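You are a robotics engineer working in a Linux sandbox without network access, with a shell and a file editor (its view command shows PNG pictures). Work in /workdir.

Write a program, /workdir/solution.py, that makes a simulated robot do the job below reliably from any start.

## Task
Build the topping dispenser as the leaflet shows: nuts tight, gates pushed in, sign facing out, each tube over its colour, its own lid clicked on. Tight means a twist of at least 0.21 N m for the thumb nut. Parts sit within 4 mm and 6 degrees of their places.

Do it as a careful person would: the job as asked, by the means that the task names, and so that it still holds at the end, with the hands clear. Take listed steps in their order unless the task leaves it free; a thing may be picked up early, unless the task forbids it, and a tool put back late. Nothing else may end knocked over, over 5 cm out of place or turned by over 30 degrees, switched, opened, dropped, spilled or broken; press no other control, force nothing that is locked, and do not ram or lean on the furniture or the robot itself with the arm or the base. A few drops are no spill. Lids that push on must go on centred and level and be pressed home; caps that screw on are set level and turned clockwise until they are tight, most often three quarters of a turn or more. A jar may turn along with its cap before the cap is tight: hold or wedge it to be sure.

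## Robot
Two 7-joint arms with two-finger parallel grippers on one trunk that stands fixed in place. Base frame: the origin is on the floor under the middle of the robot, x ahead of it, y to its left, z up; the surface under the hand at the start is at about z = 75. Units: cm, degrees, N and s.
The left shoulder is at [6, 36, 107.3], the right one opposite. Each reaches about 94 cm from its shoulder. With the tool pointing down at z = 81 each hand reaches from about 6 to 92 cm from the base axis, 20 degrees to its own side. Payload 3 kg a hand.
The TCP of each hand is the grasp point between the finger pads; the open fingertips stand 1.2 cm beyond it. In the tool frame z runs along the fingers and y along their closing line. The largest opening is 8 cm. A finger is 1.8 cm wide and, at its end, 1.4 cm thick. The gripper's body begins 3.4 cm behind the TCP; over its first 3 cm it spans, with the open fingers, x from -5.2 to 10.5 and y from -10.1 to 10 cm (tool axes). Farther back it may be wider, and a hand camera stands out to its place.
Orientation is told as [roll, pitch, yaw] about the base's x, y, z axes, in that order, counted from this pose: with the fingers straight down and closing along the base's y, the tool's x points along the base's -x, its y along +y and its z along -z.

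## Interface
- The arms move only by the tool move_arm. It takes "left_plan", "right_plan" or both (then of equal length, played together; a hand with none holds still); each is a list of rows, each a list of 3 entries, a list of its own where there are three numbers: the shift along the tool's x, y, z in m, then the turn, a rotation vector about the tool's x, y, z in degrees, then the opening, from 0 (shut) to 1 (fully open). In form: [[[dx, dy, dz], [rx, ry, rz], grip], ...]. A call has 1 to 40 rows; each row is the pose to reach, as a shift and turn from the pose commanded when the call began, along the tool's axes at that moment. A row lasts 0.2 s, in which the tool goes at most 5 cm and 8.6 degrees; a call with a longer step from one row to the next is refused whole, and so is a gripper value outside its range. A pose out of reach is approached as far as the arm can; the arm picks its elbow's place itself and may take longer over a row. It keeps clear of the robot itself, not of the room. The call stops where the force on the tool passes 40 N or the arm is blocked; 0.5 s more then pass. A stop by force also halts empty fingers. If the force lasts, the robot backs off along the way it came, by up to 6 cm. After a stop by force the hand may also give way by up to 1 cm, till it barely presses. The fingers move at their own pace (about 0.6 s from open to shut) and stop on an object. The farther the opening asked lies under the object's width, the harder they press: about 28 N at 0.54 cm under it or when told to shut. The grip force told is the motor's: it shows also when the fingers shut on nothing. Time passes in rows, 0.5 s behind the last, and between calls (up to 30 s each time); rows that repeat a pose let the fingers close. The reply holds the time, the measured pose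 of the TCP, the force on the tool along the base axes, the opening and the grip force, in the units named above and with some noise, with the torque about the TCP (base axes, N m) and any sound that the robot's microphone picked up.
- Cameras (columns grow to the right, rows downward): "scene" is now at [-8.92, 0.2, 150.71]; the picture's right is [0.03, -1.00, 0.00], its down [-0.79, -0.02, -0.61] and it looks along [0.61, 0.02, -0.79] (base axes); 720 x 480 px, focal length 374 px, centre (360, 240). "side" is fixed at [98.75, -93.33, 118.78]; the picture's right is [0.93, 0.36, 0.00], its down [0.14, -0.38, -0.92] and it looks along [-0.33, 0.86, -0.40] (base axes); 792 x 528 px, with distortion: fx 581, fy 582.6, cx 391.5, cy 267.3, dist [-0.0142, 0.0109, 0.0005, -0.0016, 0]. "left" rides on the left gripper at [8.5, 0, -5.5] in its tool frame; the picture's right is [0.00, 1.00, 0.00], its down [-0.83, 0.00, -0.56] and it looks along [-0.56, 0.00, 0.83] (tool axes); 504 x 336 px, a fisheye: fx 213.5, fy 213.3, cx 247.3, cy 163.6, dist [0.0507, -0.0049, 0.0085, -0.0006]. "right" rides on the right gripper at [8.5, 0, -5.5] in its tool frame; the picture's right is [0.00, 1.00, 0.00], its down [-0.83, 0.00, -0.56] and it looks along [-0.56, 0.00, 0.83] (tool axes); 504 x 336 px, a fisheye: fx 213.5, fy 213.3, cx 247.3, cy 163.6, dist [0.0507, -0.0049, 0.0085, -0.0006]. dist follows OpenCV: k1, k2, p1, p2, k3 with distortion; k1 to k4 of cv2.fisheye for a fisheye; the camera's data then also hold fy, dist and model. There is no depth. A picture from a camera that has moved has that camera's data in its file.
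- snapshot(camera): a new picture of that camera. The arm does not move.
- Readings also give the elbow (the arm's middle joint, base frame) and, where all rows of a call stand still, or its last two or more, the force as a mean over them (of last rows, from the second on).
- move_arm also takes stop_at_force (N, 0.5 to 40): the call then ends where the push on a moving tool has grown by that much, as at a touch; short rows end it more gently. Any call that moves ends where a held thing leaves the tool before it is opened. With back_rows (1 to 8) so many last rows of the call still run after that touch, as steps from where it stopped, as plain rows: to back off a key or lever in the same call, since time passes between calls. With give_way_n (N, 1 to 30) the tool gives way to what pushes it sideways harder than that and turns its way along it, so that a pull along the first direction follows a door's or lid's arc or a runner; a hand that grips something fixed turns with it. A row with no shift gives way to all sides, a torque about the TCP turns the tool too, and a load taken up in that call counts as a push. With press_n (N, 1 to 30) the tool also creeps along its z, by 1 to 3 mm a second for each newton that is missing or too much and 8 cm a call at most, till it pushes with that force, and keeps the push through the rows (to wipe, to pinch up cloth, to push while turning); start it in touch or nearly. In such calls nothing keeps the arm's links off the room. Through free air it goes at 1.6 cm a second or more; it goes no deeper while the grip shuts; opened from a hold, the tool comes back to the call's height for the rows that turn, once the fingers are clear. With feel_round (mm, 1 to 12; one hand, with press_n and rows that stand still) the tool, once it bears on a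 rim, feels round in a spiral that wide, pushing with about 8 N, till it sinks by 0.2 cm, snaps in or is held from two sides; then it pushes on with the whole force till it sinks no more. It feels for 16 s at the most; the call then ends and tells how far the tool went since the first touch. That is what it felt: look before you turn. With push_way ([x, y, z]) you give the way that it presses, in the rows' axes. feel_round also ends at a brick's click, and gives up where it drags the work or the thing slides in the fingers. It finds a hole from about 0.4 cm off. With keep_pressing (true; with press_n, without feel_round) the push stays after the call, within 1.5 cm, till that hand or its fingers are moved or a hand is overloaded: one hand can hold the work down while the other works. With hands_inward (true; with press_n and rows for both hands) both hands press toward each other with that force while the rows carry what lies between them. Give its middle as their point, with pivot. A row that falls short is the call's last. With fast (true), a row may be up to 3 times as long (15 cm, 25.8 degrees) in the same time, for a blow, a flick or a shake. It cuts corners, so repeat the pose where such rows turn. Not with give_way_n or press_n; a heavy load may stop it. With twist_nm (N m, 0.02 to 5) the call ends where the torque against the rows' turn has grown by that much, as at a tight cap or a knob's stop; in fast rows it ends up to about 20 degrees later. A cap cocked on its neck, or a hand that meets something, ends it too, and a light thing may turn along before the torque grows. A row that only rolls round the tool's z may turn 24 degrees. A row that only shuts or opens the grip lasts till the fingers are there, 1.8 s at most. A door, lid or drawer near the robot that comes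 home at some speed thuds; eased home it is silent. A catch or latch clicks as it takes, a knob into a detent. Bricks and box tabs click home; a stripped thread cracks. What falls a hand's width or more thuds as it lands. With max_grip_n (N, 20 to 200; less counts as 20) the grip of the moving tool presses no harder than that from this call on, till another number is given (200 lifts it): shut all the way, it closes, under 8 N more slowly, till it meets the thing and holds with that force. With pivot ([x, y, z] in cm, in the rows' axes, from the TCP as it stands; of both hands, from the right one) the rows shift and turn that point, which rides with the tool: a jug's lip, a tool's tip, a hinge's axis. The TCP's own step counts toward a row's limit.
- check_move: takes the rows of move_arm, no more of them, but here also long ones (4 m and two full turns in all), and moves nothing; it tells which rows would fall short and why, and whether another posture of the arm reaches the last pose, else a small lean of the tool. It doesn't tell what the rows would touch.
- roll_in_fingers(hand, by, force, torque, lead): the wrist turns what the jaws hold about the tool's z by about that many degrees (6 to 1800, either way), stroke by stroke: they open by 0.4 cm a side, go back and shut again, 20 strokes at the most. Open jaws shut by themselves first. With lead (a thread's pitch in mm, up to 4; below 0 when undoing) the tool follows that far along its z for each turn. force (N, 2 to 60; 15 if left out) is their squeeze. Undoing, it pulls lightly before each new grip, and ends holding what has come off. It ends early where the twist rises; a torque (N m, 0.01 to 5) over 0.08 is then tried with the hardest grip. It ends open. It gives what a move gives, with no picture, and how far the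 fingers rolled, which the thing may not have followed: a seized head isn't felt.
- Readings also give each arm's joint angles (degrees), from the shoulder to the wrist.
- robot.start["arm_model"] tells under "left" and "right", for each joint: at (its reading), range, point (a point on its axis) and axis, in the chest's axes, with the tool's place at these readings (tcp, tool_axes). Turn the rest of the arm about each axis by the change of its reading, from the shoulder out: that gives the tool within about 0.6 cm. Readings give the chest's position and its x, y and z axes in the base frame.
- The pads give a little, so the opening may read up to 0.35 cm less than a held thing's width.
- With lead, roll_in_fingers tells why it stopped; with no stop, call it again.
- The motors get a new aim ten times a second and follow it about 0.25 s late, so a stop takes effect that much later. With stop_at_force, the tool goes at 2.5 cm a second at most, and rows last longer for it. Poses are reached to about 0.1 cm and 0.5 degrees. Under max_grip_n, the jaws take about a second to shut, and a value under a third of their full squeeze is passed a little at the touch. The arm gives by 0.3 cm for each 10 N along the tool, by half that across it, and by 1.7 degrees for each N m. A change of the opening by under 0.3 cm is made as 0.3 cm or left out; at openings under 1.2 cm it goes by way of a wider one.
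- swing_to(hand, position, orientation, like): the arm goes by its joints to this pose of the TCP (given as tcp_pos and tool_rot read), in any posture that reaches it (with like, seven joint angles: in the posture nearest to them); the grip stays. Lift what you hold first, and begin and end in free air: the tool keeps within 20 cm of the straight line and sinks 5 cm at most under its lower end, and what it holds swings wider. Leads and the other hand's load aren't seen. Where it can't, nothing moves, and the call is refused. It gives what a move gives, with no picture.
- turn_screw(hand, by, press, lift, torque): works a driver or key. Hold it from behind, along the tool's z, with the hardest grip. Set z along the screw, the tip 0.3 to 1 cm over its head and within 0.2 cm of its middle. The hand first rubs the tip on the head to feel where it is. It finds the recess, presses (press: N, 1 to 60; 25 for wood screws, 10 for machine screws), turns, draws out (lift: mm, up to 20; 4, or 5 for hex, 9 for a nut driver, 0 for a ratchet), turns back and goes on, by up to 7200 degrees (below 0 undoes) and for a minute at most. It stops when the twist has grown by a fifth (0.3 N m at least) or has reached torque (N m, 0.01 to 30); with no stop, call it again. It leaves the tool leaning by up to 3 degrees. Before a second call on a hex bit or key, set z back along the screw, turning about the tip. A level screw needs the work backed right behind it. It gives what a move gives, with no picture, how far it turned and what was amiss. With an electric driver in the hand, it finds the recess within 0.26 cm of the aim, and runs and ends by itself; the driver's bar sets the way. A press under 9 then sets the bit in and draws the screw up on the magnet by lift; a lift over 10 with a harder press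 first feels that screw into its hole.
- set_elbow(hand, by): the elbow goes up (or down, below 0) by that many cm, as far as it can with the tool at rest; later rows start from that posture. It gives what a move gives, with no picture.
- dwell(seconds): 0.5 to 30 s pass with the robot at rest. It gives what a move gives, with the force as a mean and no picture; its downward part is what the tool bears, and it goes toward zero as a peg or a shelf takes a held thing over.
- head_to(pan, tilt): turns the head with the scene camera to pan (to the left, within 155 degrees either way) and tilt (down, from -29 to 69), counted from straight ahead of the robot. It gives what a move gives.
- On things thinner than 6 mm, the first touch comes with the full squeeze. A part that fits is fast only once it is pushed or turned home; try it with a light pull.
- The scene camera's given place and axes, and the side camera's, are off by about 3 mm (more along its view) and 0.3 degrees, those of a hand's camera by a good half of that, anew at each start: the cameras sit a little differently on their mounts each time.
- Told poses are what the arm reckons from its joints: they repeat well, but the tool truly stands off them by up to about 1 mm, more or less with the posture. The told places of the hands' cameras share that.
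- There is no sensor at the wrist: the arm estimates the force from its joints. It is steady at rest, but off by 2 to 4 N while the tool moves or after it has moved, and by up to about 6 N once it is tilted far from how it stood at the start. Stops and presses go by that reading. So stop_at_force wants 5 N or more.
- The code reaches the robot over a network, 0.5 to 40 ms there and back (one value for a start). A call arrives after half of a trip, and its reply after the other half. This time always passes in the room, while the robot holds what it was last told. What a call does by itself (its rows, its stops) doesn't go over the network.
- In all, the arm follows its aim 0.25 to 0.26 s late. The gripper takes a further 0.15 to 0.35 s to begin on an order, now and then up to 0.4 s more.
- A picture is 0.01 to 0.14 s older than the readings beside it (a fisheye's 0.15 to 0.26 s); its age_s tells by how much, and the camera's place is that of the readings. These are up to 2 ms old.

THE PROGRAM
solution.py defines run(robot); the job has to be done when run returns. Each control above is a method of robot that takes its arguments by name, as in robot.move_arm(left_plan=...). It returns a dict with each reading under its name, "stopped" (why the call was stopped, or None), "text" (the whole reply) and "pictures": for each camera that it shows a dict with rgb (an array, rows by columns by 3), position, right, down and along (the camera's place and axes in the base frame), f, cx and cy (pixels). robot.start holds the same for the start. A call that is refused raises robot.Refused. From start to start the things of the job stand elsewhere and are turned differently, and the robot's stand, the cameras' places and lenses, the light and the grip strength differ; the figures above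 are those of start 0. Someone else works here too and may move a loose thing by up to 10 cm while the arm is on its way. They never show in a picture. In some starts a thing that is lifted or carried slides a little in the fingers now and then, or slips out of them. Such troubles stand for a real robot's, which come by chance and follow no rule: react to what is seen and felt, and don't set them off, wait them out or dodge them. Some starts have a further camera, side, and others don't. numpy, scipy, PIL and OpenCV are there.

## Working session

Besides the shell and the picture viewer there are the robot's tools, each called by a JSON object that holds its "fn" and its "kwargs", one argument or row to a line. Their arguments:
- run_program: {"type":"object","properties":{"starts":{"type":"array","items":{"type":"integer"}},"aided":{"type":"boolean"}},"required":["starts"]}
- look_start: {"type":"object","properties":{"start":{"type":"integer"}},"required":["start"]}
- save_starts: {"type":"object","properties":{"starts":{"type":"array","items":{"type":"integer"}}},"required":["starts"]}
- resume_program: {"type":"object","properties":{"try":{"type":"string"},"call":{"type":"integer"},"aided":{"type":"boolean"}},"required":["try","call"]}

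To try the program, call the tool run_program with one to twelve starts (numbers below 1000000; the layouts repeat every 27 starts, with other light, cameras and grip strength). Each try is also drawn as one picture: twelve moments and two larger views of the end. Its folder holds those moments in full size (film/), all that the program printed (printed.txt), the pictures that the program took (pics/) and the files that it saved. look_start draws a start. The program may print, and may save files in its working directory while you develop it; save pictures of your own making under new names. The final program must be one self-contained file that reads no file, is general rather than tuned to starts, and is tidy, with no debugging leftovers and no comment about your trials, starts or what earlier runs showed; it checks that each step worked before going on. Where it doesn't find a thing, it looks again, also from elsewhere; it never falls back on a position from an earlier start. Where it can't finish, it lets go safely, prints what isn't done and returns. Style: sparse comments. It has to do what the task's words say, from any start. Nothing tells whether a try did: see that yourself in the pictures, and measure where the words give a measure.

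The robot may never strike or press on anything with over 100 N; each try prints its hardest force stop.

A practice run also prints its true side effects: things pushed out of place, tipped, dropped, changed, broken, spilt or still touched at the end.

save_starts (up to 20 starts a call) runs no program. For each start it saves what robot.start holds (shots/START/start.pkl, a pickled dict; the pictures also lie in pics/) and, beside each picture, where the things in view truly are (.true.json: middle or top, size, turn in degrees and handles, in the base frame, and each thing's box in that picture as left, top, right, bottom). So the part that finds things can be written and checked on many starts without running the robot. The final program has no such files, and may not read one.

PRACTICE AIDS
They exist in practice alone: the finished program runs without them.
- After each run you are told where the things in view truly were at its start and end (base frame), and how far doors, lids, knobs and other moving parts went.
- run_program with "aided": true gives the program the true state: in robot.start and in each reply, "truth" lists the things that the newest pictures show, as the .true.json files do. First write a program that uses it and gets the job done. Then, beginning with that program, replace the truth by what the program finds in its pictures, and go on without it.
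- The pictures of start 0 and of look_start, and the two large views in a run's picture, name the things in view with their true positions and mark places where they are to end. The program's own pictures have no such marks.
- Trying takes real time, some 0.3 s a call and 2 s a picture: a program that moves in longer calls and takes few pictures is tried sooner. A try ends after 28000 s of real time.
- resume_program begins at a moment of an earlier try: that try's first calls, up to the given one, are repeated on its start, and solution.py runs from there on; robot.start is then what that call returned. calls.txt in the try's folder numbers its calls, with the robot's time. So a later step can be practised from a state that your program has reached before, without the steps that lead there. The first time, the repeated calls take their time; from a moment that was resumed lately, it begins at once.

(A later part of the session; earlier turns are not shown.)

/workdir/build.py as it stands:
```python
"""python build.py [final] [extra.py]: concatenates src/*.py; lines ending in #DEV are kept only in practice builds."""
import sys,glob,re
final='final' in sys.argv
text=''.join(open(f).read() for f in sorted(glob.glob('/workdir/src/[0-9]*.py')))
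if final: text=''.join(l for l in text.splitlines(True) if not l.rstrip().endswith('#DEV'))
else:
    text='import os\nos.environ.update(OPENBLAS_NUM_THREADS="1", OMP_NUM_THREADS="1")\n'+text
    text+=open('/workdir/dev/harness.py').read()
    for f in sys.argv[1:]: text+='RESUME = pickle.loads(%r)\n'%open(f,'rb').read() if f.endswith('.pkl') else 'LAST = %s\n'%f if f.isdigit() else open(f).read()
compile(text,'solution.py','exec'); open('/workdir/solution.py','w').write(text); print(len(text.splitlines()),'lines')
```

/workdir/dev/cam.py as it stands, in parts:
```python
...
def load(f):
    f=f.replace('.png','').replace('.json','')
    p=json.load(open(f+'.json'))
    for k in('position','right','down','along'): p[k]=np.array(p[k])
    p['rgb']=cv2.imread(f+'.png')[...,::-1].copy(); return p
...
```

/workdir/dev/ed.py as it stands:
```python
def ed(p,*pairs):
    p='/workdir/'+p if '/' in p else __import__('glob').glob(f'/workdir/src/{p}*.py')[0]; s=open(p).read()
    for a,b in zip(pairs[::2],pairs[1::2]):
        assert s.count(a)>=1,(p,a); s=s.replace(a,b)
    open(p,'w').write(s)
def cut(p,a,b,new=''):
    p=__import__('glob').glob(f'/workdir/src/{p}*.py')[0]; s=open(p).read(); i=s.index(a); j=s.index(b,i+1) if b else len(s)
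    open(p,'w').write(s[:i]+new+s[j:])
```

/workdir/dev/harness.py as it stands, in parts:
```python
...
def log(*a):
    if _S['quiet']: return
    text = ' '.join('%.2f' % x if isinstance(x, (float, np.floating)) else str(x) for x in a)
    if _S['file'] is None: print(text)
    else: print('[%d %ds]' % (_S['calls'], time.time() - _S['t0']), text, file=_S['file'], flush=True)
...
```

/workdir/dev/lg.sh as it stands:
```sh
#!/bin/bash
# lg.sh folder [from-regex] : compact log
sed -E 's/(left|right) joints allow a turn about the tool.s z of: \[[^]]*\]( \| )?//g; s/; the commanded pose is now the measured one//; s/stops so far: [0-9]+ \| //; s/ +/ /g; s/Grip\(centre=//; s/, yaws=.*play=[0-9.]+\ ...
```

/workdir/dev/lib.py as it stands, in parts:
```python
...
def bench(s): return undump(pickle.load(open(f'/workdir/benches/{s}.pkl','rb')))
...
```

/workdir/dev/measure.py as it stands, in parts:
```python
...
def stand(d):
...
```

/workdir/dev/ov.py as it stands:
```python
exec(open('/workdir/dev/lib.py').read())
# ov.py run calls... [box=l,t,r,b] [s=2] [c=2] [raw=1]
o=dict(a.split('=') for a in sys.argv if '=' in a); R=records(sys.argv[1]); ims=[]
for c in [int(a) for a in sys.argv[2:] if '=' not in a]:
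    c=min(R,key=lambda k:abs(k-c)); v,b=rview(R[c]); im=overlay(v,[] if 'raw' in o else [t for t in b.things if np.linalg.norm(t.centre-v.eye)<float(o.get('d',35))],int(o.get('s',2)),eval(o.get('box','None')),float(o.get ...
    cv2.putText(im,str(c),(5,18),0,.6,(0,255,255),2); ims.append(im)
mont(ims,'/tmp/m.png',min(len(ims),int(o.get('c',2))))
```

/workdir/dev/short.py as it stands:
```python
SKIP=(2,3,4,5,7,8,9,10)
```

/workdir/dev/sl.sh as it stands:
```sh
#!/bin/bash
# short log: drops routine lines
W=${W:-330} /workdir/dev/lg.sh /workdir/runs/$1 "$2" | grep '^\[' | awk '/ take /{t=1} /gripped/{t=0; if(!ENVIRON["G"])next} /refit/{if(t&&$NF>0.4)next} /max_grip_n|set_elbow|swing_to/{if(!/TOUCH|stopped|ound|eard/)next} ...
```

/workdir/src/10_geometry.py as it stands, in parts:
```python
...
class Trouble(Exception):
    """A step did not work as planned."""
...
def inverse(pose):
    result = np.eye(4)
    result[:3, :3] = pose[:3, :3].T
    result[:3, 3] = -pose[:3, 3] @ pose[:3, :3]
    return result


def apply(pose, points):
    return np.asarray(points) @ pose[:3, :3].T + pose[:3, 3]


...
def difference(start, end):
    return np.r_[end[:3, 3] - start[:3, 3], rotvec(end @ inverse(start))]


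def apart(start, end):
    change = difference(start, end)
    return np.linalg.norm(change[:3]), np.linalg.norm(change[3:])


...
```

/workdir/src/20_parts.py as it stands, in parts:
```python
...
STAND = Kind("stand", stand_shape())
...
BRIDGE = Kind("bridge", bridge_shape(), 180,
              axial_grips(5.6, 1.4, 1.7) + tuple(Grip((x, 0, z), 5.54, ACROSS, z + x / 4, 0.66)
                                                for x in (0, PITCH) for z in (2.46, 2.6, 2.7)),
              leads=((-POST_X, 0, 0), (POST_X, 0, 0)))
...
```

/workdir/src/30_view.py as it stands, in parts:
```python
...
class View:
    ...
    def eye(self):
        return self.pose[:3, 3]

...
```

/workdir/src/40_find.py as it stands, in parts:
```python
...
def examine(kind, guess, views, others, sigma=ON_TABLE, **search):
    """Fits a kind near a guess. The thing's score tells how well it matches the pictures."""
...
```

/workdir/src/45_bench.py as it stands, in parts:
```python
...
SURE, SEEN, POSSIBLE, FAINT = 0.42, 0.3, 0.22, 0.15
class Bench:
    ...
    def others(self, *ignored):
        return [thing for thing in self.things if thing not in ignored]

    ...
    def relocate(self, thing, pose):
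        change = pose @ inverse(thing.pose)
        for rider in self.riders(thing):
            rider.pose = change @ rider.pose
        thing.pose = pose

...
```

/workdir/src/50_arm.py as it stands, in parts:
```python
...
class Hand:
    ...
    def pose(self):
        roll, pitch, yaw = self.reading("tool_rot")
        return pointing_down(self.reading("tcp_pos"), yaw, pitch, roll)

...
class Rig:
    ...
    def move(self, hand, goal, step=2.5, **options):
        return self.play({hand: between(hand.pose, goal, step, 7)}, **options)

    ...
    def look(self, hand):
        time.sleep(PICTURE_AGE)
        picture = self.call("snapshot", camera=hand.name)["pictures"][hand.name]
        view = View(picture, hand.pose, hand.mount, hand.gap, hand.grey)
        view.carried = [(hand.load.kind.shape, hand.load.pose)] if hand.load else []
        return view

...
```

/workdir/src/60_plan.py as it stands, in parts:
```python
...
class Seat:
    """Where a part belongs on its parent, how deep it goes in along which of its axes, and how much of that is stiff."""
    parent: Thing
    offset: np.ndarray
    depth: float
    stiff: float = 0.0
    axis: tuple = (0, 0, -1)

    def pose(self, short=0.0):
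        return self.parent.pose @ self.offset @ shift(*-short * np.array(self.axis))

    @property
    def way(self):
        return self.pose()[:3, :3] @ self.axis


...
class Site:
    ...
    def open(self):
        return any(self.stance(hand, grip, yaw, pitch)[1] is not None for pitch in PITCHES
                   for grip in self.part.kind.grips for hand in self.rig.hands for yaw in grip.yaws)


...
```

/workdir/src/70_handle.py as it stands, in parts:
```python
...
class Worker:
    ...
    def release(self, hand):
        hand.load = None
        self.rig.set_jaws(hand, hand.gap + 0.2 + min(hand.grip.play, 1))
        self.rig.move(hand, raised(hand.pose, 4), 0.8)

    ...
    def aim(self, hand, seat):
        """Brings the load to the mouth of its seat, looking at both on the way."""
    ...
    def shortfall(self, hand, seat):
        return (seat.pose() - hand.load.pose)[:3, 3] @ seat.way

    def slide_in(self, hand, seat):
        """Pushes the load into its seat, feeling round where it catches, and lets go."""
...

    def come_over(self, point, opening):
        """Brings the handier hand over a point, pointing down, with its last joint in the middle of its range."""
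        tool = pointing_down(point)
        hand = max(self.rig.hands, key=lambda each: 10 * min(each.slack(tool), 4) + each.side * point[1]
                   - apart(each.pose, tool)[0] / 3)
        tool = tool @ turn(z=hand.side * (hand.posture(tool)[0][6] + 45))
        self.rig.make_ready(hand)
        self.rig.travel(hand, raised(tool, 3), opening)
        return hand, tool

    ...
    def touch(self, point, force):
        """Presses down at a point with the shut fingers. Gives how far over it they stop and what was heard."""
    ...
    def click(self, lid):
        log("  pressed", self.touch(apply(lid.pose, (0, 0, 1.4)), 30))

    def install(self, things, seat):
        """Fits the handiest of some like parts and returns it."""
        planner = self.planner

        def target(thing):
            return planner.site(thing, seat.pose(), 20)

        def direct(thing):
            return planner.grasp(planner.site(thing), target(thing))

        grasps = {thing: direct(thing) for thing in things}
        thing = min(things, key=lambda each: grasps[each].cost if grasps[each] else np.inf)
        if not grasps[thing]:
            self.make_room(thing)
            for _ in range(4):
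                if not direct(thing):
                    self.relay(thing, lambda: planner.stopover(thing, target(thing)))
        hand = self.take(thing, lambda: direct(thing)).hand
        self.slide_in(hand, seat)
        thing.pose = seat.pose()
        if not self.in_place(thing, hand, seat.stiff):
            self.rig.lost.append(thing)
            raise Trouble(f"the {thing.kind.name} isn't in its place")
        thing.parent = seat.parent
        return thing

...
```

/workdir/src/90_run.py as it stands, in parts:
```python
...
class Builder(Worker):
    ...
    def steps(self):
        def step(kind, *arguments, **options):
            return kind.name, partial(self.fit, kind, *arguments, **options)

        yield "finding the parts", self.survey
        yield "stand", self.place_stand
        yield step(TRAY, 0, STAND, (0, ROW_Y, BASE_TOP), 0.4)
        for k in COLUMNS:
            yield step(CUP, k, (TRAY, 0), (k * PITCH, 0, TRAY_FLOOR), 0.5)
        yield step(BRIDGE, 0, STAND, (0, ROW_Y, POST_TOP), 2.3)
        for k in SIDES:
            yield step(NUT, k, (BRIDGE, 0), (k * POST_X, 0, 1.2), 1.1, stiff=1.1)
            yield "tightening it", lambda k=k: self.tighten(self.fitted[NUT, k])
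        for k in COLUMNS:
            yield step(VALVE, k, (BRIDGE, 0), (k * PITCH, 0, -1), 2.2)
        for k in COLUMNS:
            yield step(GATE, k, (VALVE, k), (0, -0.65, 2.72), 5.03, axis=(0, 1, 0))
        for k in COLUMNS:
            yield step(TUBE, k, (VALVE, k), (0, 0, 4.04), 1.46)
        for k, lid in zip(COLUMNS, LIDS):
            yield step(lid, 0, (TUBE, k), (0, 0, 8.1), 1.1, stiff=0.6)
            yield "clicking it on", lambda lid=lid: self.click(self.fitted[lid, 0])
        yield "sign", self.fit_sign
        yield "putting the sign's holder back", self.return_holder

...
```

```bash
cd /workdir && cat > /tmp/e.py <<'EOF'
exec(open('/workdir/dev/ed.py').read())
ed('70','''    def come_over(self, point, opening):''','''    def push_in(self, hand, seat):
        """Pushes the load straight into a seat that grips it, following whatever gives way, and lets go."""
        rig, (stand, bridge) = self.rig, map(self.bench.the, (STAND, BRIDGE))
        self.aim(hand, seat)
        for short in (seat.depth - 1.6, -0.35, -0.35, -0.35):
            rig.move(hand, seat.pose(short) @ inverse(hand.hold), 0.1, stop_at_force=30)
            view = rig.look(hand)
            self.bench.relocate(stand, self.drift(bridge, view) @ stand.pose)
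            view.carried = []
            hand.load.pose = self.drift(hand.load, view) @ hand.load.pose
            hand.hold = inverse(hand.pose) @ hand.load.pose
            log("  short", self.shortfall(hand, seat))  #DEV
            if self.shortfall(hand, seat) > seat.depth - 0.6:
                rig.move(hand, seat.pose(seat.depth + 3) @ inverse(hand.hold), 0.3)
                raise Trouble(f"the {hand.load.kind.name} has missed its slot")
            if self.shortfall(hand, seat) < 0.15:
                break
        self.release(hand)

    def drift(self, thing, view):
        """How a thing is seen to have moved on its level, if it has by more than a little."""
        seen = examine(thing.kind, thing.pose, [view], self.bench.others(thing), PUSHED, reach=24, starts=200)
        log("  drift", thing.kind.name, difference(thing.pose, seen.pose), seen.score)  #DEV
        moved = seen.score > SEEN and apart(seen.pose, thing.pose)[0] > 0.3
        return seen.pose @ inverse(thing.pose) if moved else np.eye(4)

    def come_over(self, point, opening):''',
'''ASKEW = ''','''PUSHED = (0.5, 0.5, 0, 0, 0, 1.5)
ASKEW = ''',
'''        self.slide_in(hand, seat)
''','''        (self.push_in if seat.gripping else self.slide_in)(hand, seat)
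''')
ed('60','''    axis: tuple = (0, 0, -1)
''','''    axis: tuple = (0, 0, -1)
    gripping: bool = False
''')
ed('90','axis=(0, 1, 0))','axis=(0, 1, 0), gripping=True)')
ed('70','''        log("  pressed", self.touch(apply(lid.pose, (0, 0, 1.4)), 30))
''','''        height = self.touch(apply(lid.pose, (0, 0, 1.4)), 30)
        log("  pressed", height)  #DEV
''')
EOF
python /tmp/e.py && python build.py dev/short.py runs/026_start20/state_14.pkl
```

```text
2260 lines
```

{"fn": "resume_program", "kwargs": {
  "try": "026_start20",
  "call": 130
}}

```text
start 20: the program ran to its end; ended at 1360 s after 590 calls; force stops 0; side effects: none; picture: runs/030_start20/film.png
truly, at the start (base frame, cm): dispenser stand middle [61.7, 5.9, 80.9], turned 86.0 degrees; crumb tray middle [85.5, -11.4, 75.8], turned -5.0 degrees; dispenser bridge middle [49.6, 9.0, 75.8], turned 90.0 degrees; topping sign middle [63.8, -22.4, 76.9], turned 110.0 degrees; topping cup middle [51.3, -16.3, 76.6], turned 160.0 degrees; valve body middle [58.0, 31.2, 78.3], turned 90.0 degrees; slide gate middle [66.2, 60.9, 76.3], turned -81.0 degrees; chocolate chip tube middle [48.4, 58.9, 79.6], turned -172.0 degrees; topping cup middle [60.5, -44.6, 76.6], turned 173.0 degrees; valve body middle [78.7, 23.1, 77.7], turned -106.0 degrees; slide gate middle [83.0, 34.1, 76.3], turned 165.0 degrees; sprinkle tube middle [50.0, 31.2, 80.3], turned 90.0 degrees; topping cup middle [31.7, -37.4, 76.6], turned 137.0 degrees; valve body middle [69.8, 50.1, 77.7], turned 60.0 degrees; slide gate middle [69.7, 40.6, 76.3], turned -134.0 degrees; pistachio tube middle [40.2, 40.6, 79.6], turned 118.0 degrees
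truly, at the end (base frame, cm): dispenser stand middle [60.0, 6.1, 80.9], turned 87.0 degrees; crumb tray middle [85.5, -11.4, 75.8], turned -5.0 degrees; dispenser bridge middle [59.2, 6.2, 85.2], turned -93.0 degrees; topping sign middle [39.3, -30.8, 76.9], turned 77.0 degrees; topping cup middle [51.3, -16.3, 76.6], turned 160.0 degrees; valve body middle [59.5, 13.8, 86.2], turned 88.0 degrees; slide gate middle [60.2, 13.8, 87.4], turned 88.0 degrees; chocolate chip tube middle [58.9, -1.4, 92.1], turned 64.0 degrees; topping cup middle [60.5, -44.6, 76.6], turned 173.0 degrees; valve body middle [59.2, 6.2, 86.2], turned 88.0 degrees; slide gate middle [58.7, 2.7, 77.9], turned 133.0 degrees; sprinkle tube middle [59.2, 6.2, 92.1], turned 29.0 degrees; topping cup middle [31.7, -37.4, 76.6], turned 137.0 degrees; valve body middle [58.9, -1.4, 86.2], turned -93.0 degrees; slide gate middle [59.6, -1.5, 87.4], turned 87.0 degrees; pistachio tube middle [59.5, 13.8, 92.1], turned -171.0 degrees
Stopped, because the sign doesn't go into its clips. Not done: sign, putting the sign's holder back.
```

```bash
cd /workdir; W=230 dev/sl.sh 030_start20 | cut -c1-260 | head -150
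```

```text
[130] STEP 14 slide gate
[130] take slide gate (69.78 40.59 75.00|-133.8) left (0, -3.4, 2.0) lean 0 2.47
[145] hold [0 -.] .55 SLID [-.12 0 -.08 0 -3.55 0 ] .59 SLID [-.14 .01 -.07 .11 -3.59 -.09] .52 gap 2.81
[147] hold [.02 0 ] .61 SLID [ .07 0 .1 0 2.05 0 ] .68 SLID [0 -.01 .14 .13 1.96 .05] .62 gap 2.81
[147] refit valve body (60.48 -1.72 83.40|86.6) [-.07 .06 0 0 0 .2 ] .62
[151] drift bridge [-.13 .04 0 0 0 -.29] .58
[151] drift slide gate [-.04 -.01 0 0 0 .08] .51
[151] short 3.76
[154] drift bridge [-.19 .09 0 0 0 -.27] .67
[154] drift slide gate [-.02 0 0 0 0 -.22] .52
[154] short -.31
[157] seated [-.02 .06 .05 .52 1.26 -.36] .67
[157] STEP 15 slide gate
[157] take slide gate (83.00 34.07 75.00|165.0) left (0, -3.4, 2.0) lean 0 2.47
[171] settle .10 .04
[175] hold [ .02 -.02] .68 gap 2.81
[175] refit valve body (60.99 5.90 83.40|86.1) [-.04 .1 0 0 0 -.28] .71
[177] hold [0 .] .69 gap 2.81
[177] refit valve body (61.00 5.90 83.40|86.0) [ .01 0 0 0 0 -.13] .66
[184] drift bridge [ .07 0 0 0 0 -.21] .39
[184] drift slide gate [ 0 0 0 0 0 .22] .55
[184] short 3.86
[187] drift bridge [ .1 -.12 0 0 0 -.93] .08
[187] drift slide gate [ .75 -.19 0 0 0 -.09] .41
[187] short .49
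[189] drift bridge [ .75 -.35 0 0 0 1.13] .08
[189] drift slide gate [ .19 .04 0 0 0 -.04] .27
[189] short -.32
[192] seated [ .11 -.21 .17 .24 -1.77 .89] .32
[192] STEP 16 slide gate
[192] take slide gate (66.20 60.93 75.00|-81.3) left (0, -2.52, 2.4) lean 10 2.99
[205] hold [-.07 -.02] .58 gap 1.36
[209] take slide gate (69.45 56.24 75.00|30.0) left (0, -3.4, 2.0) lean 0 2.01
[224] hold [.02 0 ] .67 gap 2.81
[224] refit valve body (61.43 13.49 83.40|86.9) [-.07 .11 0 0 0 .49] .28
[226] hold [0 .] .70 gap 2.81
[226] refit valve body (61.19 13.49 83.40|87.1) [-.24 0 0 0 0 .18] .24
[231] drift bridge [-.94 .16 0 0 0 -.29] .32
[231] drift slide gate [-.02 0 0 0 0 .08] .59
[231] short 4.41
[234] drift bridge [-.52 -.01 0 0 0 -.11] .50
[234] drift slide gate [0 0 0 0 0 .03] .50
[234] short .21
[236] drift bridge [-.3 .13 0 0 0 .55] .53
[236] drift slide gate [0 -.01 0 0 0 .1 ] .50
[236] short .15
[238] drift bridge [-.3 .08 0 0 0 .35] .47
[238] drift slide gate [0 0 0 0 0 -.03] .49
[238] short .12
[241] seated [ .11 -.02 .18 -.21 -6.89 -.09] .41
[241] STEP 17 tube
[241] take tube (48.41 58.92 75.00|0.0) left (0, 0, 7.4) lean 0 1.32
[254] hold [.01 .02] .60 gap 4.95
[254] refit valve body (58.83 -1.45 83.40|86.8) [ .34 -.08 0 0 0 -.29] .67
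[256] hold [.01 0 ] .62 gap 4.95
[256] refit valve body (58.85 -1.44 83.40|86.5) [ .02 .01 0 0 0 -.32] .64
[261] {'saf': 7} left [58.89, -1.5, 94.95] F [-1.0, .4, 1.6] gap 4.95 TOUCH
[261] short .06
[264] seated [-.03 .09 .03 .7 .75 0 ] .50
[264] STEP 18 tube
[264] take tube (50.02 31.21 75.65|0.0) left (0, 0, 7.4) lean 0 .56
[267] refit tube (50.02 31.10 75.65|0.0) [ 0 -.11 0 0 0 .02] .30
[294] found again tube [('(50.02 31.14 75.65|0.0)', np.float64(0.32))]
[294] take tube (50.02 31.14 75.65|0.0) left (0, 0, 7.4) lean 0 .56
[298] refit tube (50.01 31.11 75.65|0.0) [-.01 -.03 0 0 0 .01] .30
[308] settle .08 .07
[312] hold [ .01 -.02] .63 gap 5.00
[312] refit valve body (59.27 6.11 83.40|87.0) [ .33 -.14 0 0 0 .54] .65
[314] hold [0 -.01] .66 gap 5.00
[314] refit valve body (59.25 6.15 83.40|87.1) [-.03 .04 0 0 0 .04] .64
[318] {'saf': 7} left [59.31, 6.17, 94.86] F [-1.2, 1.3, 1.0] gap 5.00 TOUCH
[318] short -.01
[321] seated [ .02 .1 -.03 .08 .55 0 ] .42
[321] STEP 19 tube
[321] take tube (40.14 40.53 75.00|0.0) left (0, 0, 7.4) lean 10 1.43
[335] settle .08 .01
[339] hold [ .06 0 ] .63 gap 5.00
[339] refit valve body (59.45 13.74 83.40|87.1) [ .38 -.1 0 0 0 -.45] .69
[341] hold [0 .] .66 gap 5.00
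[341] refit valve body (59.47 13.78 83.40|86.7) [ .01 .03 0 0 0 -.43] .66
[347] {'saf': 7} left [59.53, 13.66, 94.84] F [-.3, .3, 1.9] gap 5.00 TOUCH
[347] short .03
[350] seated [ .04 -.12 0 .01 .47 0 ] .55
[350] STEP 20 brown lid
[350] take brown lid (39.72 -15.89 75.00|-.0) right (0, 0, 1.7) lean 20 3.44
[357] refit brown lid (39.75 -15.95 75.00|0.0) [ .07 -.02 0 0 0 .02] .35
[365] hold [ .01 0 ] .68 gap 5.58
[365] refit tube (58.98 -1.38 87.44|86.5) [.13 .07 0 0 0 0 ] .41
[367] hold [0 -.] .68 gap 5.58
[367] refit tube (59.03 -1.45 87.44|86.5) [ .05 -.07 0 0 0 0 ] .48
[372] {'saf': 7} right [58.97, -1.45, 98.26] F [.5, -1.8, 2.4] gap 5.54 TOUCH
[372] short 1.01
[373] {'press_n': 10, 'feel_round': 3, 'push_way': [.33, -.0, .94]} right [59.03, -1.57, 97.67] F [-.7, -1.1, 1.9] gap 5.54 the right tool went since the first touch: [.07, -.12, -.6] | stopped in row 3 (right hand): it sank and b
[373] felt .42 [ .23 -.13 .54 -.5 -.5 .28]
[376] seated [-.13 -.11 .48 -1.18 .75 0 ] .64
[376] STEP 21 clicking it on
[380] {'saf': 30} right [59.08, -1.41, 98.48] F [-.2, -.7, 4.9] gap .00 heard: snap | TOUCH
[381] pressed .34
[381] STEP 22 pink lid
[381] take pink lid (63.69 -36.97 75.00|-.0) right (0, 0, 1.4) lean 0 .83
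[394] hold [ .05 -.01] .62 gap 5.63
[394] refit tube (59.26 6.31 87.44|87.1) [.01 .16 0 0 0 0 ] .33
[396] hold [.01 .01] .64 gap 5.63
[396] refit tube (59.40 6.33 87.44|87.1) [.14 .02 0 0 0 0 ] .44
[399] {'saf': 7} right [59.39, 6.43, 97.75] F [.4, -1.8, 1.9] gap 5.58 TOUCH
[399] short .81
[400] {'press_n': 10, 'feel_round': 3, 'push_way': [.01, .0, 1.0]} right [59.54, 6.73, 97.31] F [2.4, -1.9, 10.4] gap 5.58 the right tool went since the first touch: [.1, .29, -.33]
[400] felt .37 [-.31 .12 .44 0 -1.1 0 ]
[403] seated [-.3 -.18 .44 -.59 -.12 0 ] .68
[403] STEP 23 clicking it on
[408] {'saf': 30} right [59.58, 6.45, 98.44] F [-5.0, -5.4, 30.7] gap .00 heard: snap
[409] pressed .30
[409] STEP 24 green lid
[409] take green lid (50.12 -29.12 75.00|-.0) right (0, 0, 1.7) lean 10 2.34
[423] hold [ .04 0 ] .61 gap 5.63
[423] refit tube (59.51 13.79 87.44|86.7) [.04 .01 0 0 0 0 ] .33
[425] hold [ .01 0 ] .64 gap 5.63
[425] refit tube (59.61 13.76 87.44|86.7) [ .1 -.03 0 0 0 0 ] .40
[430] {'saf': 7} right [59.7, 13.87, 98.1] F [-1.2, .4, 2.4] gap 5.59 TOUCH
[430] short .84
[431] {'press_n': 10, 'feel_round': 3, 'push_way': [.18, -.0, .98]} right [59.92, 14.05, 97.62] F [-1.6, -2.1, 10.4] gap 5.59 the right tool went since the first touch: [.2, .13, -.44]
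[431] felt .36 [-.2 -.01 .52 .03 -.4 -.39]
[434] seated [-.1 .03 .34 .67 -.73 0 ] .62
[434] STEP 25 clicking it on
[440] {'saf': 30} left [59.7, 13.77, 98.47] F [-.2, 1.6, 3.2] gap .00 heard: snap | TOUCH
[441] pressed .33
[441] STEP 26 sign
[457] refit stand (60.00 6.08 75.00|87.4) [ .31 -.14 0 0 0 .62] .55
[457] refit bridge (59.11 6.14 84.40|87.4) [-.17 .14 0 0 0 -.15] .50
[463] refit sign holder (63.85 -22.38 75.00|-70.2) [-.03 -.01 0 0 0 -.22] .50
[463] labels [np.float64(-.5118779612796489), np.float64(0.0)]
[463] take sign holder (63.85 -22.38 75.00|109.8) right (0, 0, 2.2) lean 15 2.81
[478] hold [-.02 -.03] .56 gap 1.80
[489] refit sign holder (39.31 -30.71 75.00|74.8) [-.06 .02 0 0 0 -.22] .43
[489] labels [np.float64(-.0029697884469943943), np.float64(-.5450249083892119)]
[494] refit sign (39.29 -30.71 75.60|74.9) [ 0 0 0 0 0 .] .34
[501] refit stand (60.03 6.10 75.00|87.6) [.03 .02 0 0 0 .21] .55
[501] refit bridge (59.11 6.21 84.40|87.4) [-.03 .06 0 0 0 -.22] .43
[515] refit stand (60.02 6.08 75.00|87.3) [-.01 -.02 0 0 0 -.25] .56
[515] refit bridge (59.10 6.17 84.40|87.5) [ .01 -.02 0 0 0 .32] .50
[521] refit sign holder (39.30 -30.69 75.00|74.7) [-.01 .02 0 0 0 -.12] .44
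[521] labels [np.float64(-.0031076722274342703), np.float64(-.5613415613259778)]
[526] refit sign (39.28 -30.69 75.60|74.8) [ 0 0 0 0 0 .] .39
[528] squeeze .50 .20 [8.01, 8.01]
[529] squeeze .20 -.21 [7.99, 7.99]
[530] squeeze 0 2.45 [7.96, 7.96]
[531] squeeze -.10 7.05 [7.89, 7.91]
[537] {'saf': 5} left [66.85, 20.0, 80.64] F [-.1, 4.3, .5] gap 7.94 TOUCH
[537] sign 0 0 0 1.33 4.73 [array([-.1, 4.3, .5]), array([-1.5, -5.1, 1.1])]
[539] {'saf': 5} left [66.56, 20.1, 80.46] F [1.4, 3.1, .9] gap 7.96 TOUCH
```

View /workdir/runs/030_start20/film.png

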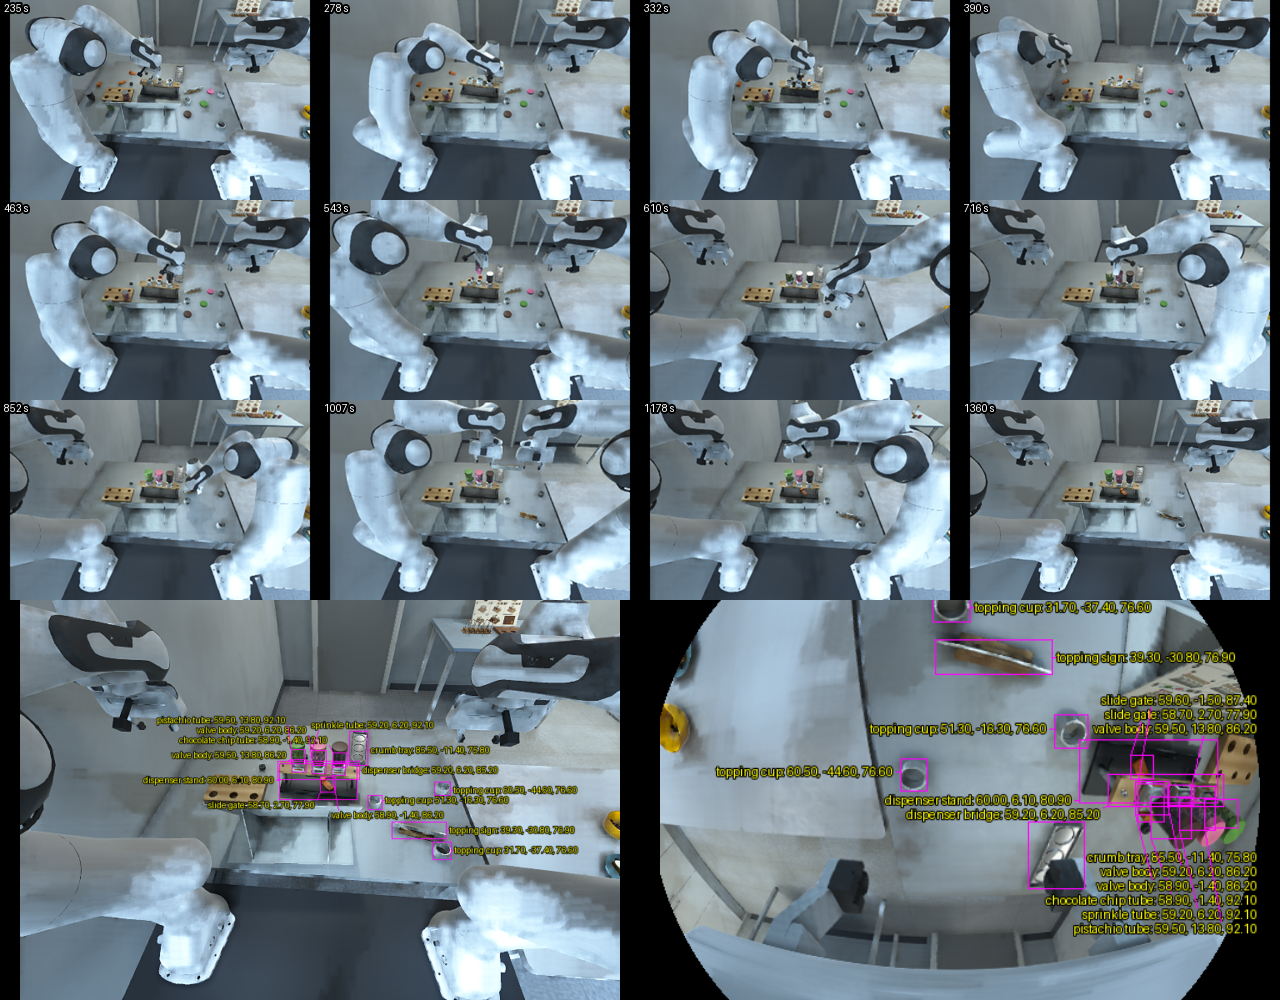

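```bash
cd /workdir && grep -E "^\[(14[7-9]|15[0-7]|17[7-9]|18[0-9]|19[0-2]|22[6-9]|23[0-9]|24[01]) " runs/030_start20/log.txt | grep move_arm | cut -c1-220; python dev/ov.py 030_start20 151 154 184 187 189 192 231 234 238 s=1 c=3 raw=1
```

```text
[148 25s]     move_arm {'max_grip_n': 200} left [70.31, -2.33, 88.29] F [-0.6, 0.8, 0.1] T [0.21, 0.12, 0.01] gap 2.81 left joints allow a turn about the tool's z of: [70.0, -290.0]
[150 36s]     move_arm {'stop_at_force': 30} left [68.27, -2.15, 88.49] F [9.0, -0.3, 0.5] T [0.02, 0.06, -0.04] gap 2.81 left joints allow a turn about the tool's z of: [80.0, -290.0]
[152 63s]     move_arm {'stop_at_force': 30} left [64.41, -1.91, 88.37] F [10.9, -1.1, 2.8] T [0.34, 0.5, -0.02] gap 2.81 left joints allow a turn about the tool's z of: [80.0, -290.0]
[153 67s]     move_arm {'stop_at_force': 30} left [64.22, -1.91, 88.35] F [11.1, -0.1, 2.2] T [0.19, 0.21, 0.05] gap 2.81 left joints allow a turn about the tool's z of: [80.0, -290.0]
[155 73s]     move_arm {'max_grip_n': 200} left [64.24, -1.93, 88.37] F [-0.3, 1.2, 1.1] T [0.13, 0.3, 0.04] gap 4.00 left joints allow a turn about the tool's z of: [80.0, -290.0]
[178 99s]     move_arm {'max_grip_n': 200} left [70.83, 5.25, 88.18] F [1.2, -0.9, 1.9] T [0.34, 0.44, 0.04] gap 2.81 left joints allow a turn about the tool's z of: [250.0, -120.0]
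[183 113s]     move_arm {'stop_at_force': 30} left [68.89, 5.47, 88.41] F [11.5, -0.6, 2.7] T [0.11, 0.25, -0.02] gap 2.81 left joints allow a turn about the tool's z of: [250.0, -120.0]
[185 145s]     move_arm {'stop_at_force': 30} left [65.41, 5.63, 89.1] F [17.6, 0.5, 18.1] T [0.2, 0.57, 0.13] gap 2.81 left joints allow a turn about the tool's z of: [260.0, -120.0]
[186 151s]     move_arm {'stop_at_force': 30} left [64.77, 5.68, 88.34] F [19.5, -0.7, 22.8] T [0.15, 0.47, 0.33] gap 2.81 left joints allow a turn about the tool's z of: [260.0, -120.0]
[188 164s]     move_arm {'stop_at_force': 30} left [63.97, 5.79, 88.14] F [21.6, -1.6, 20.4] T [0.11, 0.56, 0.12] gap 2.81 left joints allow a turn about the tool's z of: [260.0, -120.0]
[190 175s]     move_arm {'max_grip_n': 200} left [64.36, 5.79, 88.41] F [0.6, 1.6, 0.1] T [-0.22, 0.27, 0.03] gap 4.00 left joints allow a turn about the tool's z of: [260.0, -120.0]
[227 231s]     move_arm {'max_grip_n': 200} left [71.09, 12.98, 88.17] F [-1.4, -0.3, 1.5] T [0.1, -0.01, 0.14] gap 2.81 left joints allow a turn about the tool's z of: [250.0, -130.0]
[230 238s]     move_arm {'stop_at_force': 30} left [68.71, 13.1, 88.28] F [4.2, -0.5, 1.5] T [0.14, 0.41, -0.06] gap 2.81 left joints allow a turn about the tool's z of: [250.0, -130.0]
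[232 263s]     move_arm {'stop_at_force': 30} left [64.92, 13.35, 88.22] F [6.4, -1.4, 1.6] T [0.27, 0.25, -0.08] gap 2.81 left joints allow a turn about the tool's z of: [260.0, -130.0]
[233 269s]     move_arm {'stop_at_force': 30} left [64.02, 13.42, 88.23] F [10.0, -0.7, 0.5] T [-0.03, 0.15, 0.09] gap 2.81 left joints allow a turn about the tool's z of: [260.0, -130.0]
[235 277s]     move_arm {'stop_at_force': 30} left [63.6, 13.44, 88.32] F [13.3, -2.6, 3.0] T [0.15, 0.16, 0.02] gap 2.81 left joints allow a turn about the tool's z of: [260.0, -130.0]
[237 286s]     move_arm {'stop_at_force': 30} left [63.22, 13.53, 88.36] F [14.7, -0.8, 8.1] T [0.03, 0.38, 0.12] gap 2.81 left joints allow a turn about the tool's z of: [260.0, -130.0]
[239 295s]     move_arm {'max_grip_n': 200} left [63.35, 13.59, 88.37] F [-0.3, 0.5, 0.5] T [0.17, 0.29, -0.04] gap 4.00 left joints allow a turn about the tool's z of: [260.0, -130.0]
```

View /tmp/m.png

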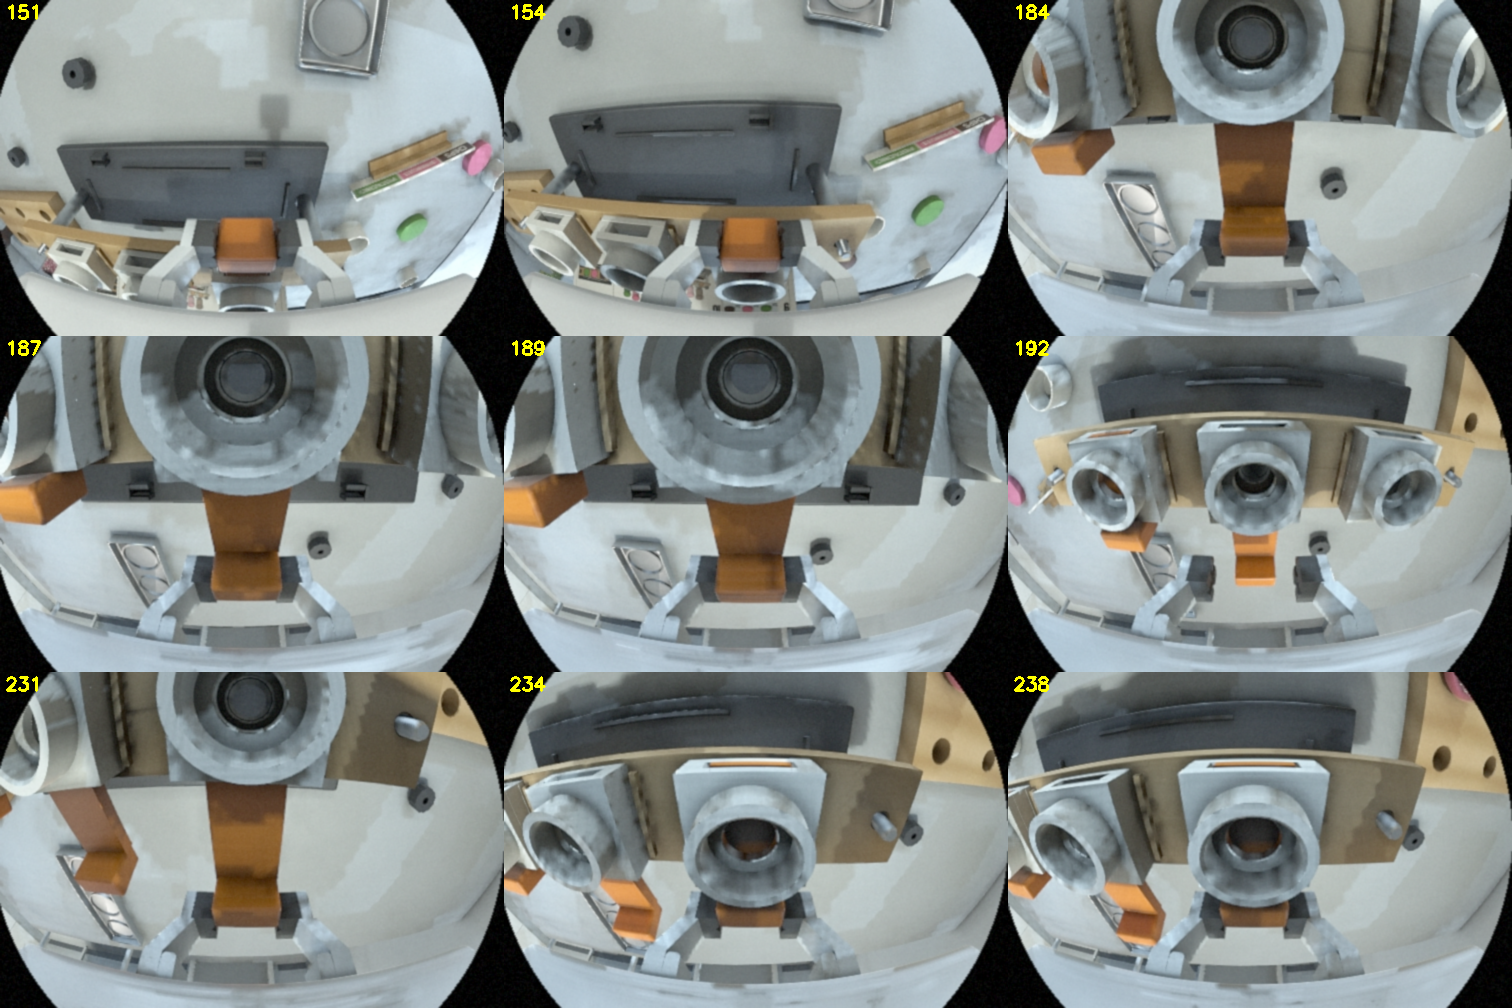

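```bash
cd /workdir && grep -vE "move_arm" runs/029_start20/log.txt | cut -c1-200 | tail -24; python - <<'EOF'
import json,glob
f=sorted(glob.glob('/workdir/shots/20/pics/*true.json'))[0]
d=json.load(open(f)); print(json.dumps(d)[:1500])
EOF
python dev/ov.py 030_start20 234 238 151 154 s=4 c=2 raw=1 box=160,70,350,200 ; cp /tmp/m.png /tmp/m1.png; python dev/ov.py 030_start20 175 224 s=4 c=2 raw=1 box=160,70,350,280
```

```text
[135 7s]   refit slide gate (69.81 40.56 75.00|-134.2 t0.0) [ 0.    0.01  0.    0.    0.   -0.11] 0.63
[142 13s]   gripped 2.81 18.6 [0.5 0.4 1.1] [ 0.03  0.04 -0.01  0.07 -0.21 -0.03]
[145 23s]   hold [-0.05 -0.01] 0.48 SLID [-0.12 -0.   -0.09 -0.   -3.54 -0.  ] 0.57 SLID [-0.14 -0.   -0.08  0.05 -3.58  0.02] 0.50 gap 2.81
[147 25s]   hold [ 0. -0.] 0.62 SLID [ 0.08 -0.    0.11  0.    2.23  0.  ] 0.64 SLID [-0.06 -0.01  0.18  0.07  2.08  0.11] 0.60 gap 2.81
[147 25s]   refit valve body (60.36 -1.76 83.40|86.6 t0.0) [-0.19  0.03  0.    0.    0.    0.19] 0.54
[149 47s] side 18 -25 -3 True
[155 76s] up [ 0.04 -5.27  0.02] [-0.19  0.1   0.09] F [-0.4  0.3  0.2] T [0.1  0.15 0.04]
[157 80s] 4.9 False [-0.02 -4.97  0.  ] [-0.09  0.1   0.09] F [ 0.7  3.3 -0.9] T [-0.17  0.24  0.08]
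[158 88s] 4.7 False [ 0.04 -4.76  0.06] [-0.09 -0.1  -0.11] F [2.8 0.4 1.7] T [0.23 0.16 0.08]
[159 97s] 4.5 False [ 0.01 -4.54  0.07] [ 0.21 -0.   -0.11] F [6.  1.2 1.4] T [0.23 0.29 0.02]
[161 109s] 4.3 False [ 0.02 -4.38  0.12] [-0.09  0.   -0.01] F [ 6.4 -0.1  0.2] T [0.23 0.24 0.05]
[162 119s] 4.1 False [ 0.01 -4.22  0.08] [-0.09  0.   -0.01] F [9.7 1.  3.4] T [ 0.19  0.27 -0.04]
[164 136s] 3.8 False [ 0.05 -3.78  0.08] [ 0.01 -0.   -0.01] F [10.1  0.7  4.8] T [ 0.15  0.34 -0.01]
[165 145s] 3.5 False [ 0.01 -3.55  0.09] [ 0.01 -0.   -0.11] F [10.7  0.   3.7] T [0.2  0.29 0.  ]
[166 157s] 3.0 False [ 0.04 -3.01  0.07] [ 0.01 -0.   -0.21] F [11.6  2.9  5.2] T [ 0.04  0.57 -0.02]
[168 173s] 2.5 False [ 0.04 -2.57  0.05] [-0.09 -0.    0.19] F [11.4  1.3  6.5] T [ 0.32  0.56 -0.16]
[169 186s] 2.0 False [ 0.07 -2.1   0.05] [-0.19  0.   -0.01] F [12.6  4.3  7.4] T [ 0.13  0.65 -0.29]
[170 201s] 1.5 False [ 0.05 -1.47  0.03] [ 0.21 -0.   -0.01] F [13.   5.7  8.2] T [-0.03  0.62 -0.3 ]
[172 216s] 1.0 False [ 0.05 -0.94 -0.01] [ 0.11 -0.   -0.11] F [11.5  5.2  5.7] T [ 0.28  0.43 -0.32]
[173 226s] 0.6 False [ 0.   -0.58 -0.  ] [ 0.01 -0.1  -0.01] F [11.8  7.3  5.5] T [ 0.05  0.48 -0.35]
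[174 235s] 0.3 False [-0.   -0.34 -0.  ] [0.01 0.   0.09] F [10.3  7.4  5.3] T [ 0.08  0.33 -0.36]
[175 244s] 0.0 False [-0.04 -0.01  0.01] [-0.29 -0.1  -0.11] F [12.4  6.8  5.8] T [ 0.17  0.53 -0.18]
[177 256s] -0.2 False [-0.02  0.14  0.04] [-0.09 -0.    0.09] F [11.9  2.   3.6] T [0.28 0.22 0.  ]
[182 269s] end; cpu 21.71
{"time_s": 0.0, "things": [{"name": "dispenser stand", "centre": [61.7, 5.9, 80.9], "size": [31.6, 12.2, 11.8], "yaw": 86.0, "tilt": 0, "foot_top_z": [75.0, 86.8], "box": [166, 157, 327, 224]}, {"name": "crumb tray", "centre": [85.5, -11.4, 75.8], "size": [23.2, 7.6, 1.7], "yaw": -5.0, "tilt": 0, "foot_top_z": [75.0, 76.7], "box": [170, 218, 204, 268]}, {"name": "dispenser bridge", "centre": [49.6, 9.0, 75.8], "size": [31.4, 5.6, 1.6], "yaw": 90.0, "tilt": 0, "foot_top_z": [75.0, 76.6], "box": [178, 119, 349, 150]}, {"name": "topping sign", "centre": [63.8, -22.4, 76.9], "size": [18.0, 0.4, 2.6], "yaw": 110.0, "tilt": 0, "foot_top_z": [75.6, 78.2], "box": [102, 178, 160, 207]}, {"name": "topping cup", "centre": [51.3, -16.3, 76.6], "size": [4.9, 4.9, 3.2], "yaw": 160.0, "tilt": 0, "foot_top_z": [75.0, 78.2], "box": [122, 131, 151, 160]}, {"name": "valve body", "centre": [58.0, 31.2, 78.3], "size": [4.8, 5.0, 5.5], "yaw": 90.0, "tilt": 0, "foot_top_z": [75.6, 81.1], "box": [352, 167, 381, 194]}, {"name": "slide gate", "centre": [66.2, 60.9, 76.3], "size": [2.8, 6.4, 2.6], "yaw": -81.0, "tilt": 0, "foot_top_z": [75.0, 77.6], "box": [426, 182, 445, 201]}, {"name": "chocolate chip tube", "centre": [48.4, 58.9, 79.6], "size": [5.0, 5.0, 9.2], "yaw": -172.0, "tilt": 0, "foot_top_z": [75.0, 84.2], "box": [452, 132, 489, 166]}, {"name": "topping cup", "centre": [60.5, -44.6, 76.6], "size": [4.9, 4.9, 3.2], "yaw": 173.0, "tilt": 0, "foot_top_z": [75.0, 78.2],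 "box": [49, 167, 70, 190]
```

```bash
cd /workdir && W=230 dev/sl.sh 030_start20 | cut -c1-200 | sed -n '150,200p' | grep -v saf
```

```text
[539] sign 0 0 1 1.32 3.70 [array([1.4, 3.1, .9]), array([-1.7, -4.2, 1.8])]
[541] sign 0 0 -1 1.33 3.44 [array([-.5, 3.4, -.7]), array([-2.2, -3.4, 1.9])]
[543] sign 0 1 0 1.30 4.29 [array([.1, 4.7, 0 ]), array([-1.8, -3.8, .8])]
[545] sign 0 -1 0 1.49 2.99 [array([-1. , 3.4, -.3]), array([-.7, -2.6, 1.8])]
[547] sign 1 0 0 1.37 3.78 [array([-.4, 4.6, -1.5]), array([-1.7, -2.9, 1.4])]
[549] sign -1 0 0 1.40 3.46 [array([ 1. , 3.7, -1.7]), array([-1.7, -3.1, .6])]
[551] sign 0 1 1 1.52 3.25 [array([ 1.2, 3.4, -.7]), array([-1.7, -3. , 1.6])]
[553] sign 0 1 -1 1.30 3.28 [array([ .2, 3.4, -.2]), array([-.9, -3.1, 3. ])]
[555] sign 0 -1 1 1.35 3.78 [array([.4, 4.4, 1.2]), array([-1.3, -3.1, 2.4])]
[557] sign 0 -1 -1 1.36 2.02 [array([-.8, 2.3, -1. ]), array([ 0 , -1.8, 3.2])]
[559] sign 1 0 1 1.43 3.43 [array([ 0 , 3.8, -1. ]), array([ .8, -3.1, 2.1])]
[561] sign 1 0 -1 1.55 3.69 [array([-.2, 4.8, .1]), array([-.2, -2.6, 1.5])]
[563] sign 1 1 0 1.36 3.86 [array([ .9, 3.5, -1.2]), array([ .1, -4.2, 2.4])]
[565] sign 1 -1 0 1.42 4.18 [array([-.7, 4.6, -1. ]), array([ 0 , -3.8, 2.3])]
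[567] sign -1 0 1 1.33 2.81 [array([ .5, 2.4, -1.2]), array([ .1, -3.2, 2.9])]
[569] sign -1 0 -1 1.45 4.57 [array([-1.4, 5.6, -1.5]), array([-.6, -3.6, 2.7])]
[571] sign -1 1 0 1.25 4.53 [array([.7, 4.9, 1.6]), array([-.8, -4.1, 1.9])]
[573] sign -1 -1 0 1.32 3.27 [array([-2.6, 3.2, .5]), array([-1.6, -3.4, 3.3])]
[575] sign 1 1 1 1.24 3.83 [array([-.6, 3.6, -1. ]), array([-2.7, -4. , 2.2])]
[577] sign 1 1 -1 1.36 4.84 [array([-.3, 5.4, .3]), array([-2.1, -4.2, 2.9])]
[579] sign 1 -1 1 1.42 4.12 [array([-.5, 4. , -1.4]), array([-2. , -4.2, 2.7])]
[581] sign 1 -1 -1 1.29 4.39 [array([.1, 4.1, .2]), array([-1.6, -4.6, 3.3])]
[583] sign -1 1 1 1.25 4.86 [array([ 1.4, 4.7, -.5]), array([-2. , -4.9, 2.4])]
[585] sign -1 1 -1 1.41 3.09 [array([-.2, 3.1, -.1]), array([-1.6, -3. , 1.9])]
[587] sign -1 -1 1 1.43 3.81 [array([-.2, 4.2, .8]), array([-1.2, -3.4, .7])]
```

```bash
cd /workdir && python dev/ov.py 030_start20 525 526 534 535 s=2 c=2 raw=1; ls runs/030_start20/film | head -20; tail -5 runs/030_start20/log.txt | cut -c1-200; grep TROUBLE runs/030_start20/log.txt
```

```text
00_235s.png
01_278s.png
02_332s.png
03_390s.png
04_463s.png
05_543s.png
06_610s.png
07_716s.png
08_852s.png
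09_1007s.png
10_1178s.png
11_1360s.png
[709 1514s]   sign -1 -1 -1 1.26 4.51 [array([1.7, 4.9, 0.3]), array([ 1. , -4.1,  1.9])]
[715 1545s]     move_arm {'stop_at_force': 5} left [43.84, -17.29, 78.42] F [4.5, 16.5, -1.5] T [0.51, 0.44, -0.03] gap 7.77 left joints allow a turn about the tool's z of: [80.0, -290.0] | right join
[715 1545s]   sign 0 0 0 0.07 16.69 [array([ 4.5, 16.5, -1.5]), array([ -5.2, -15.5,   3. ])]
[718 1549s] TROUBLE the sign doesn't go into its clips
[720 1558s] end; cpu 55.67
[494 937s] TROUBLE a move wouldn't be safe for the arm
[612 1277s] TROUBLE the sign doesn't go into its clips
[718 1549s] TROUBLE the sign doesn't go into its clips
```

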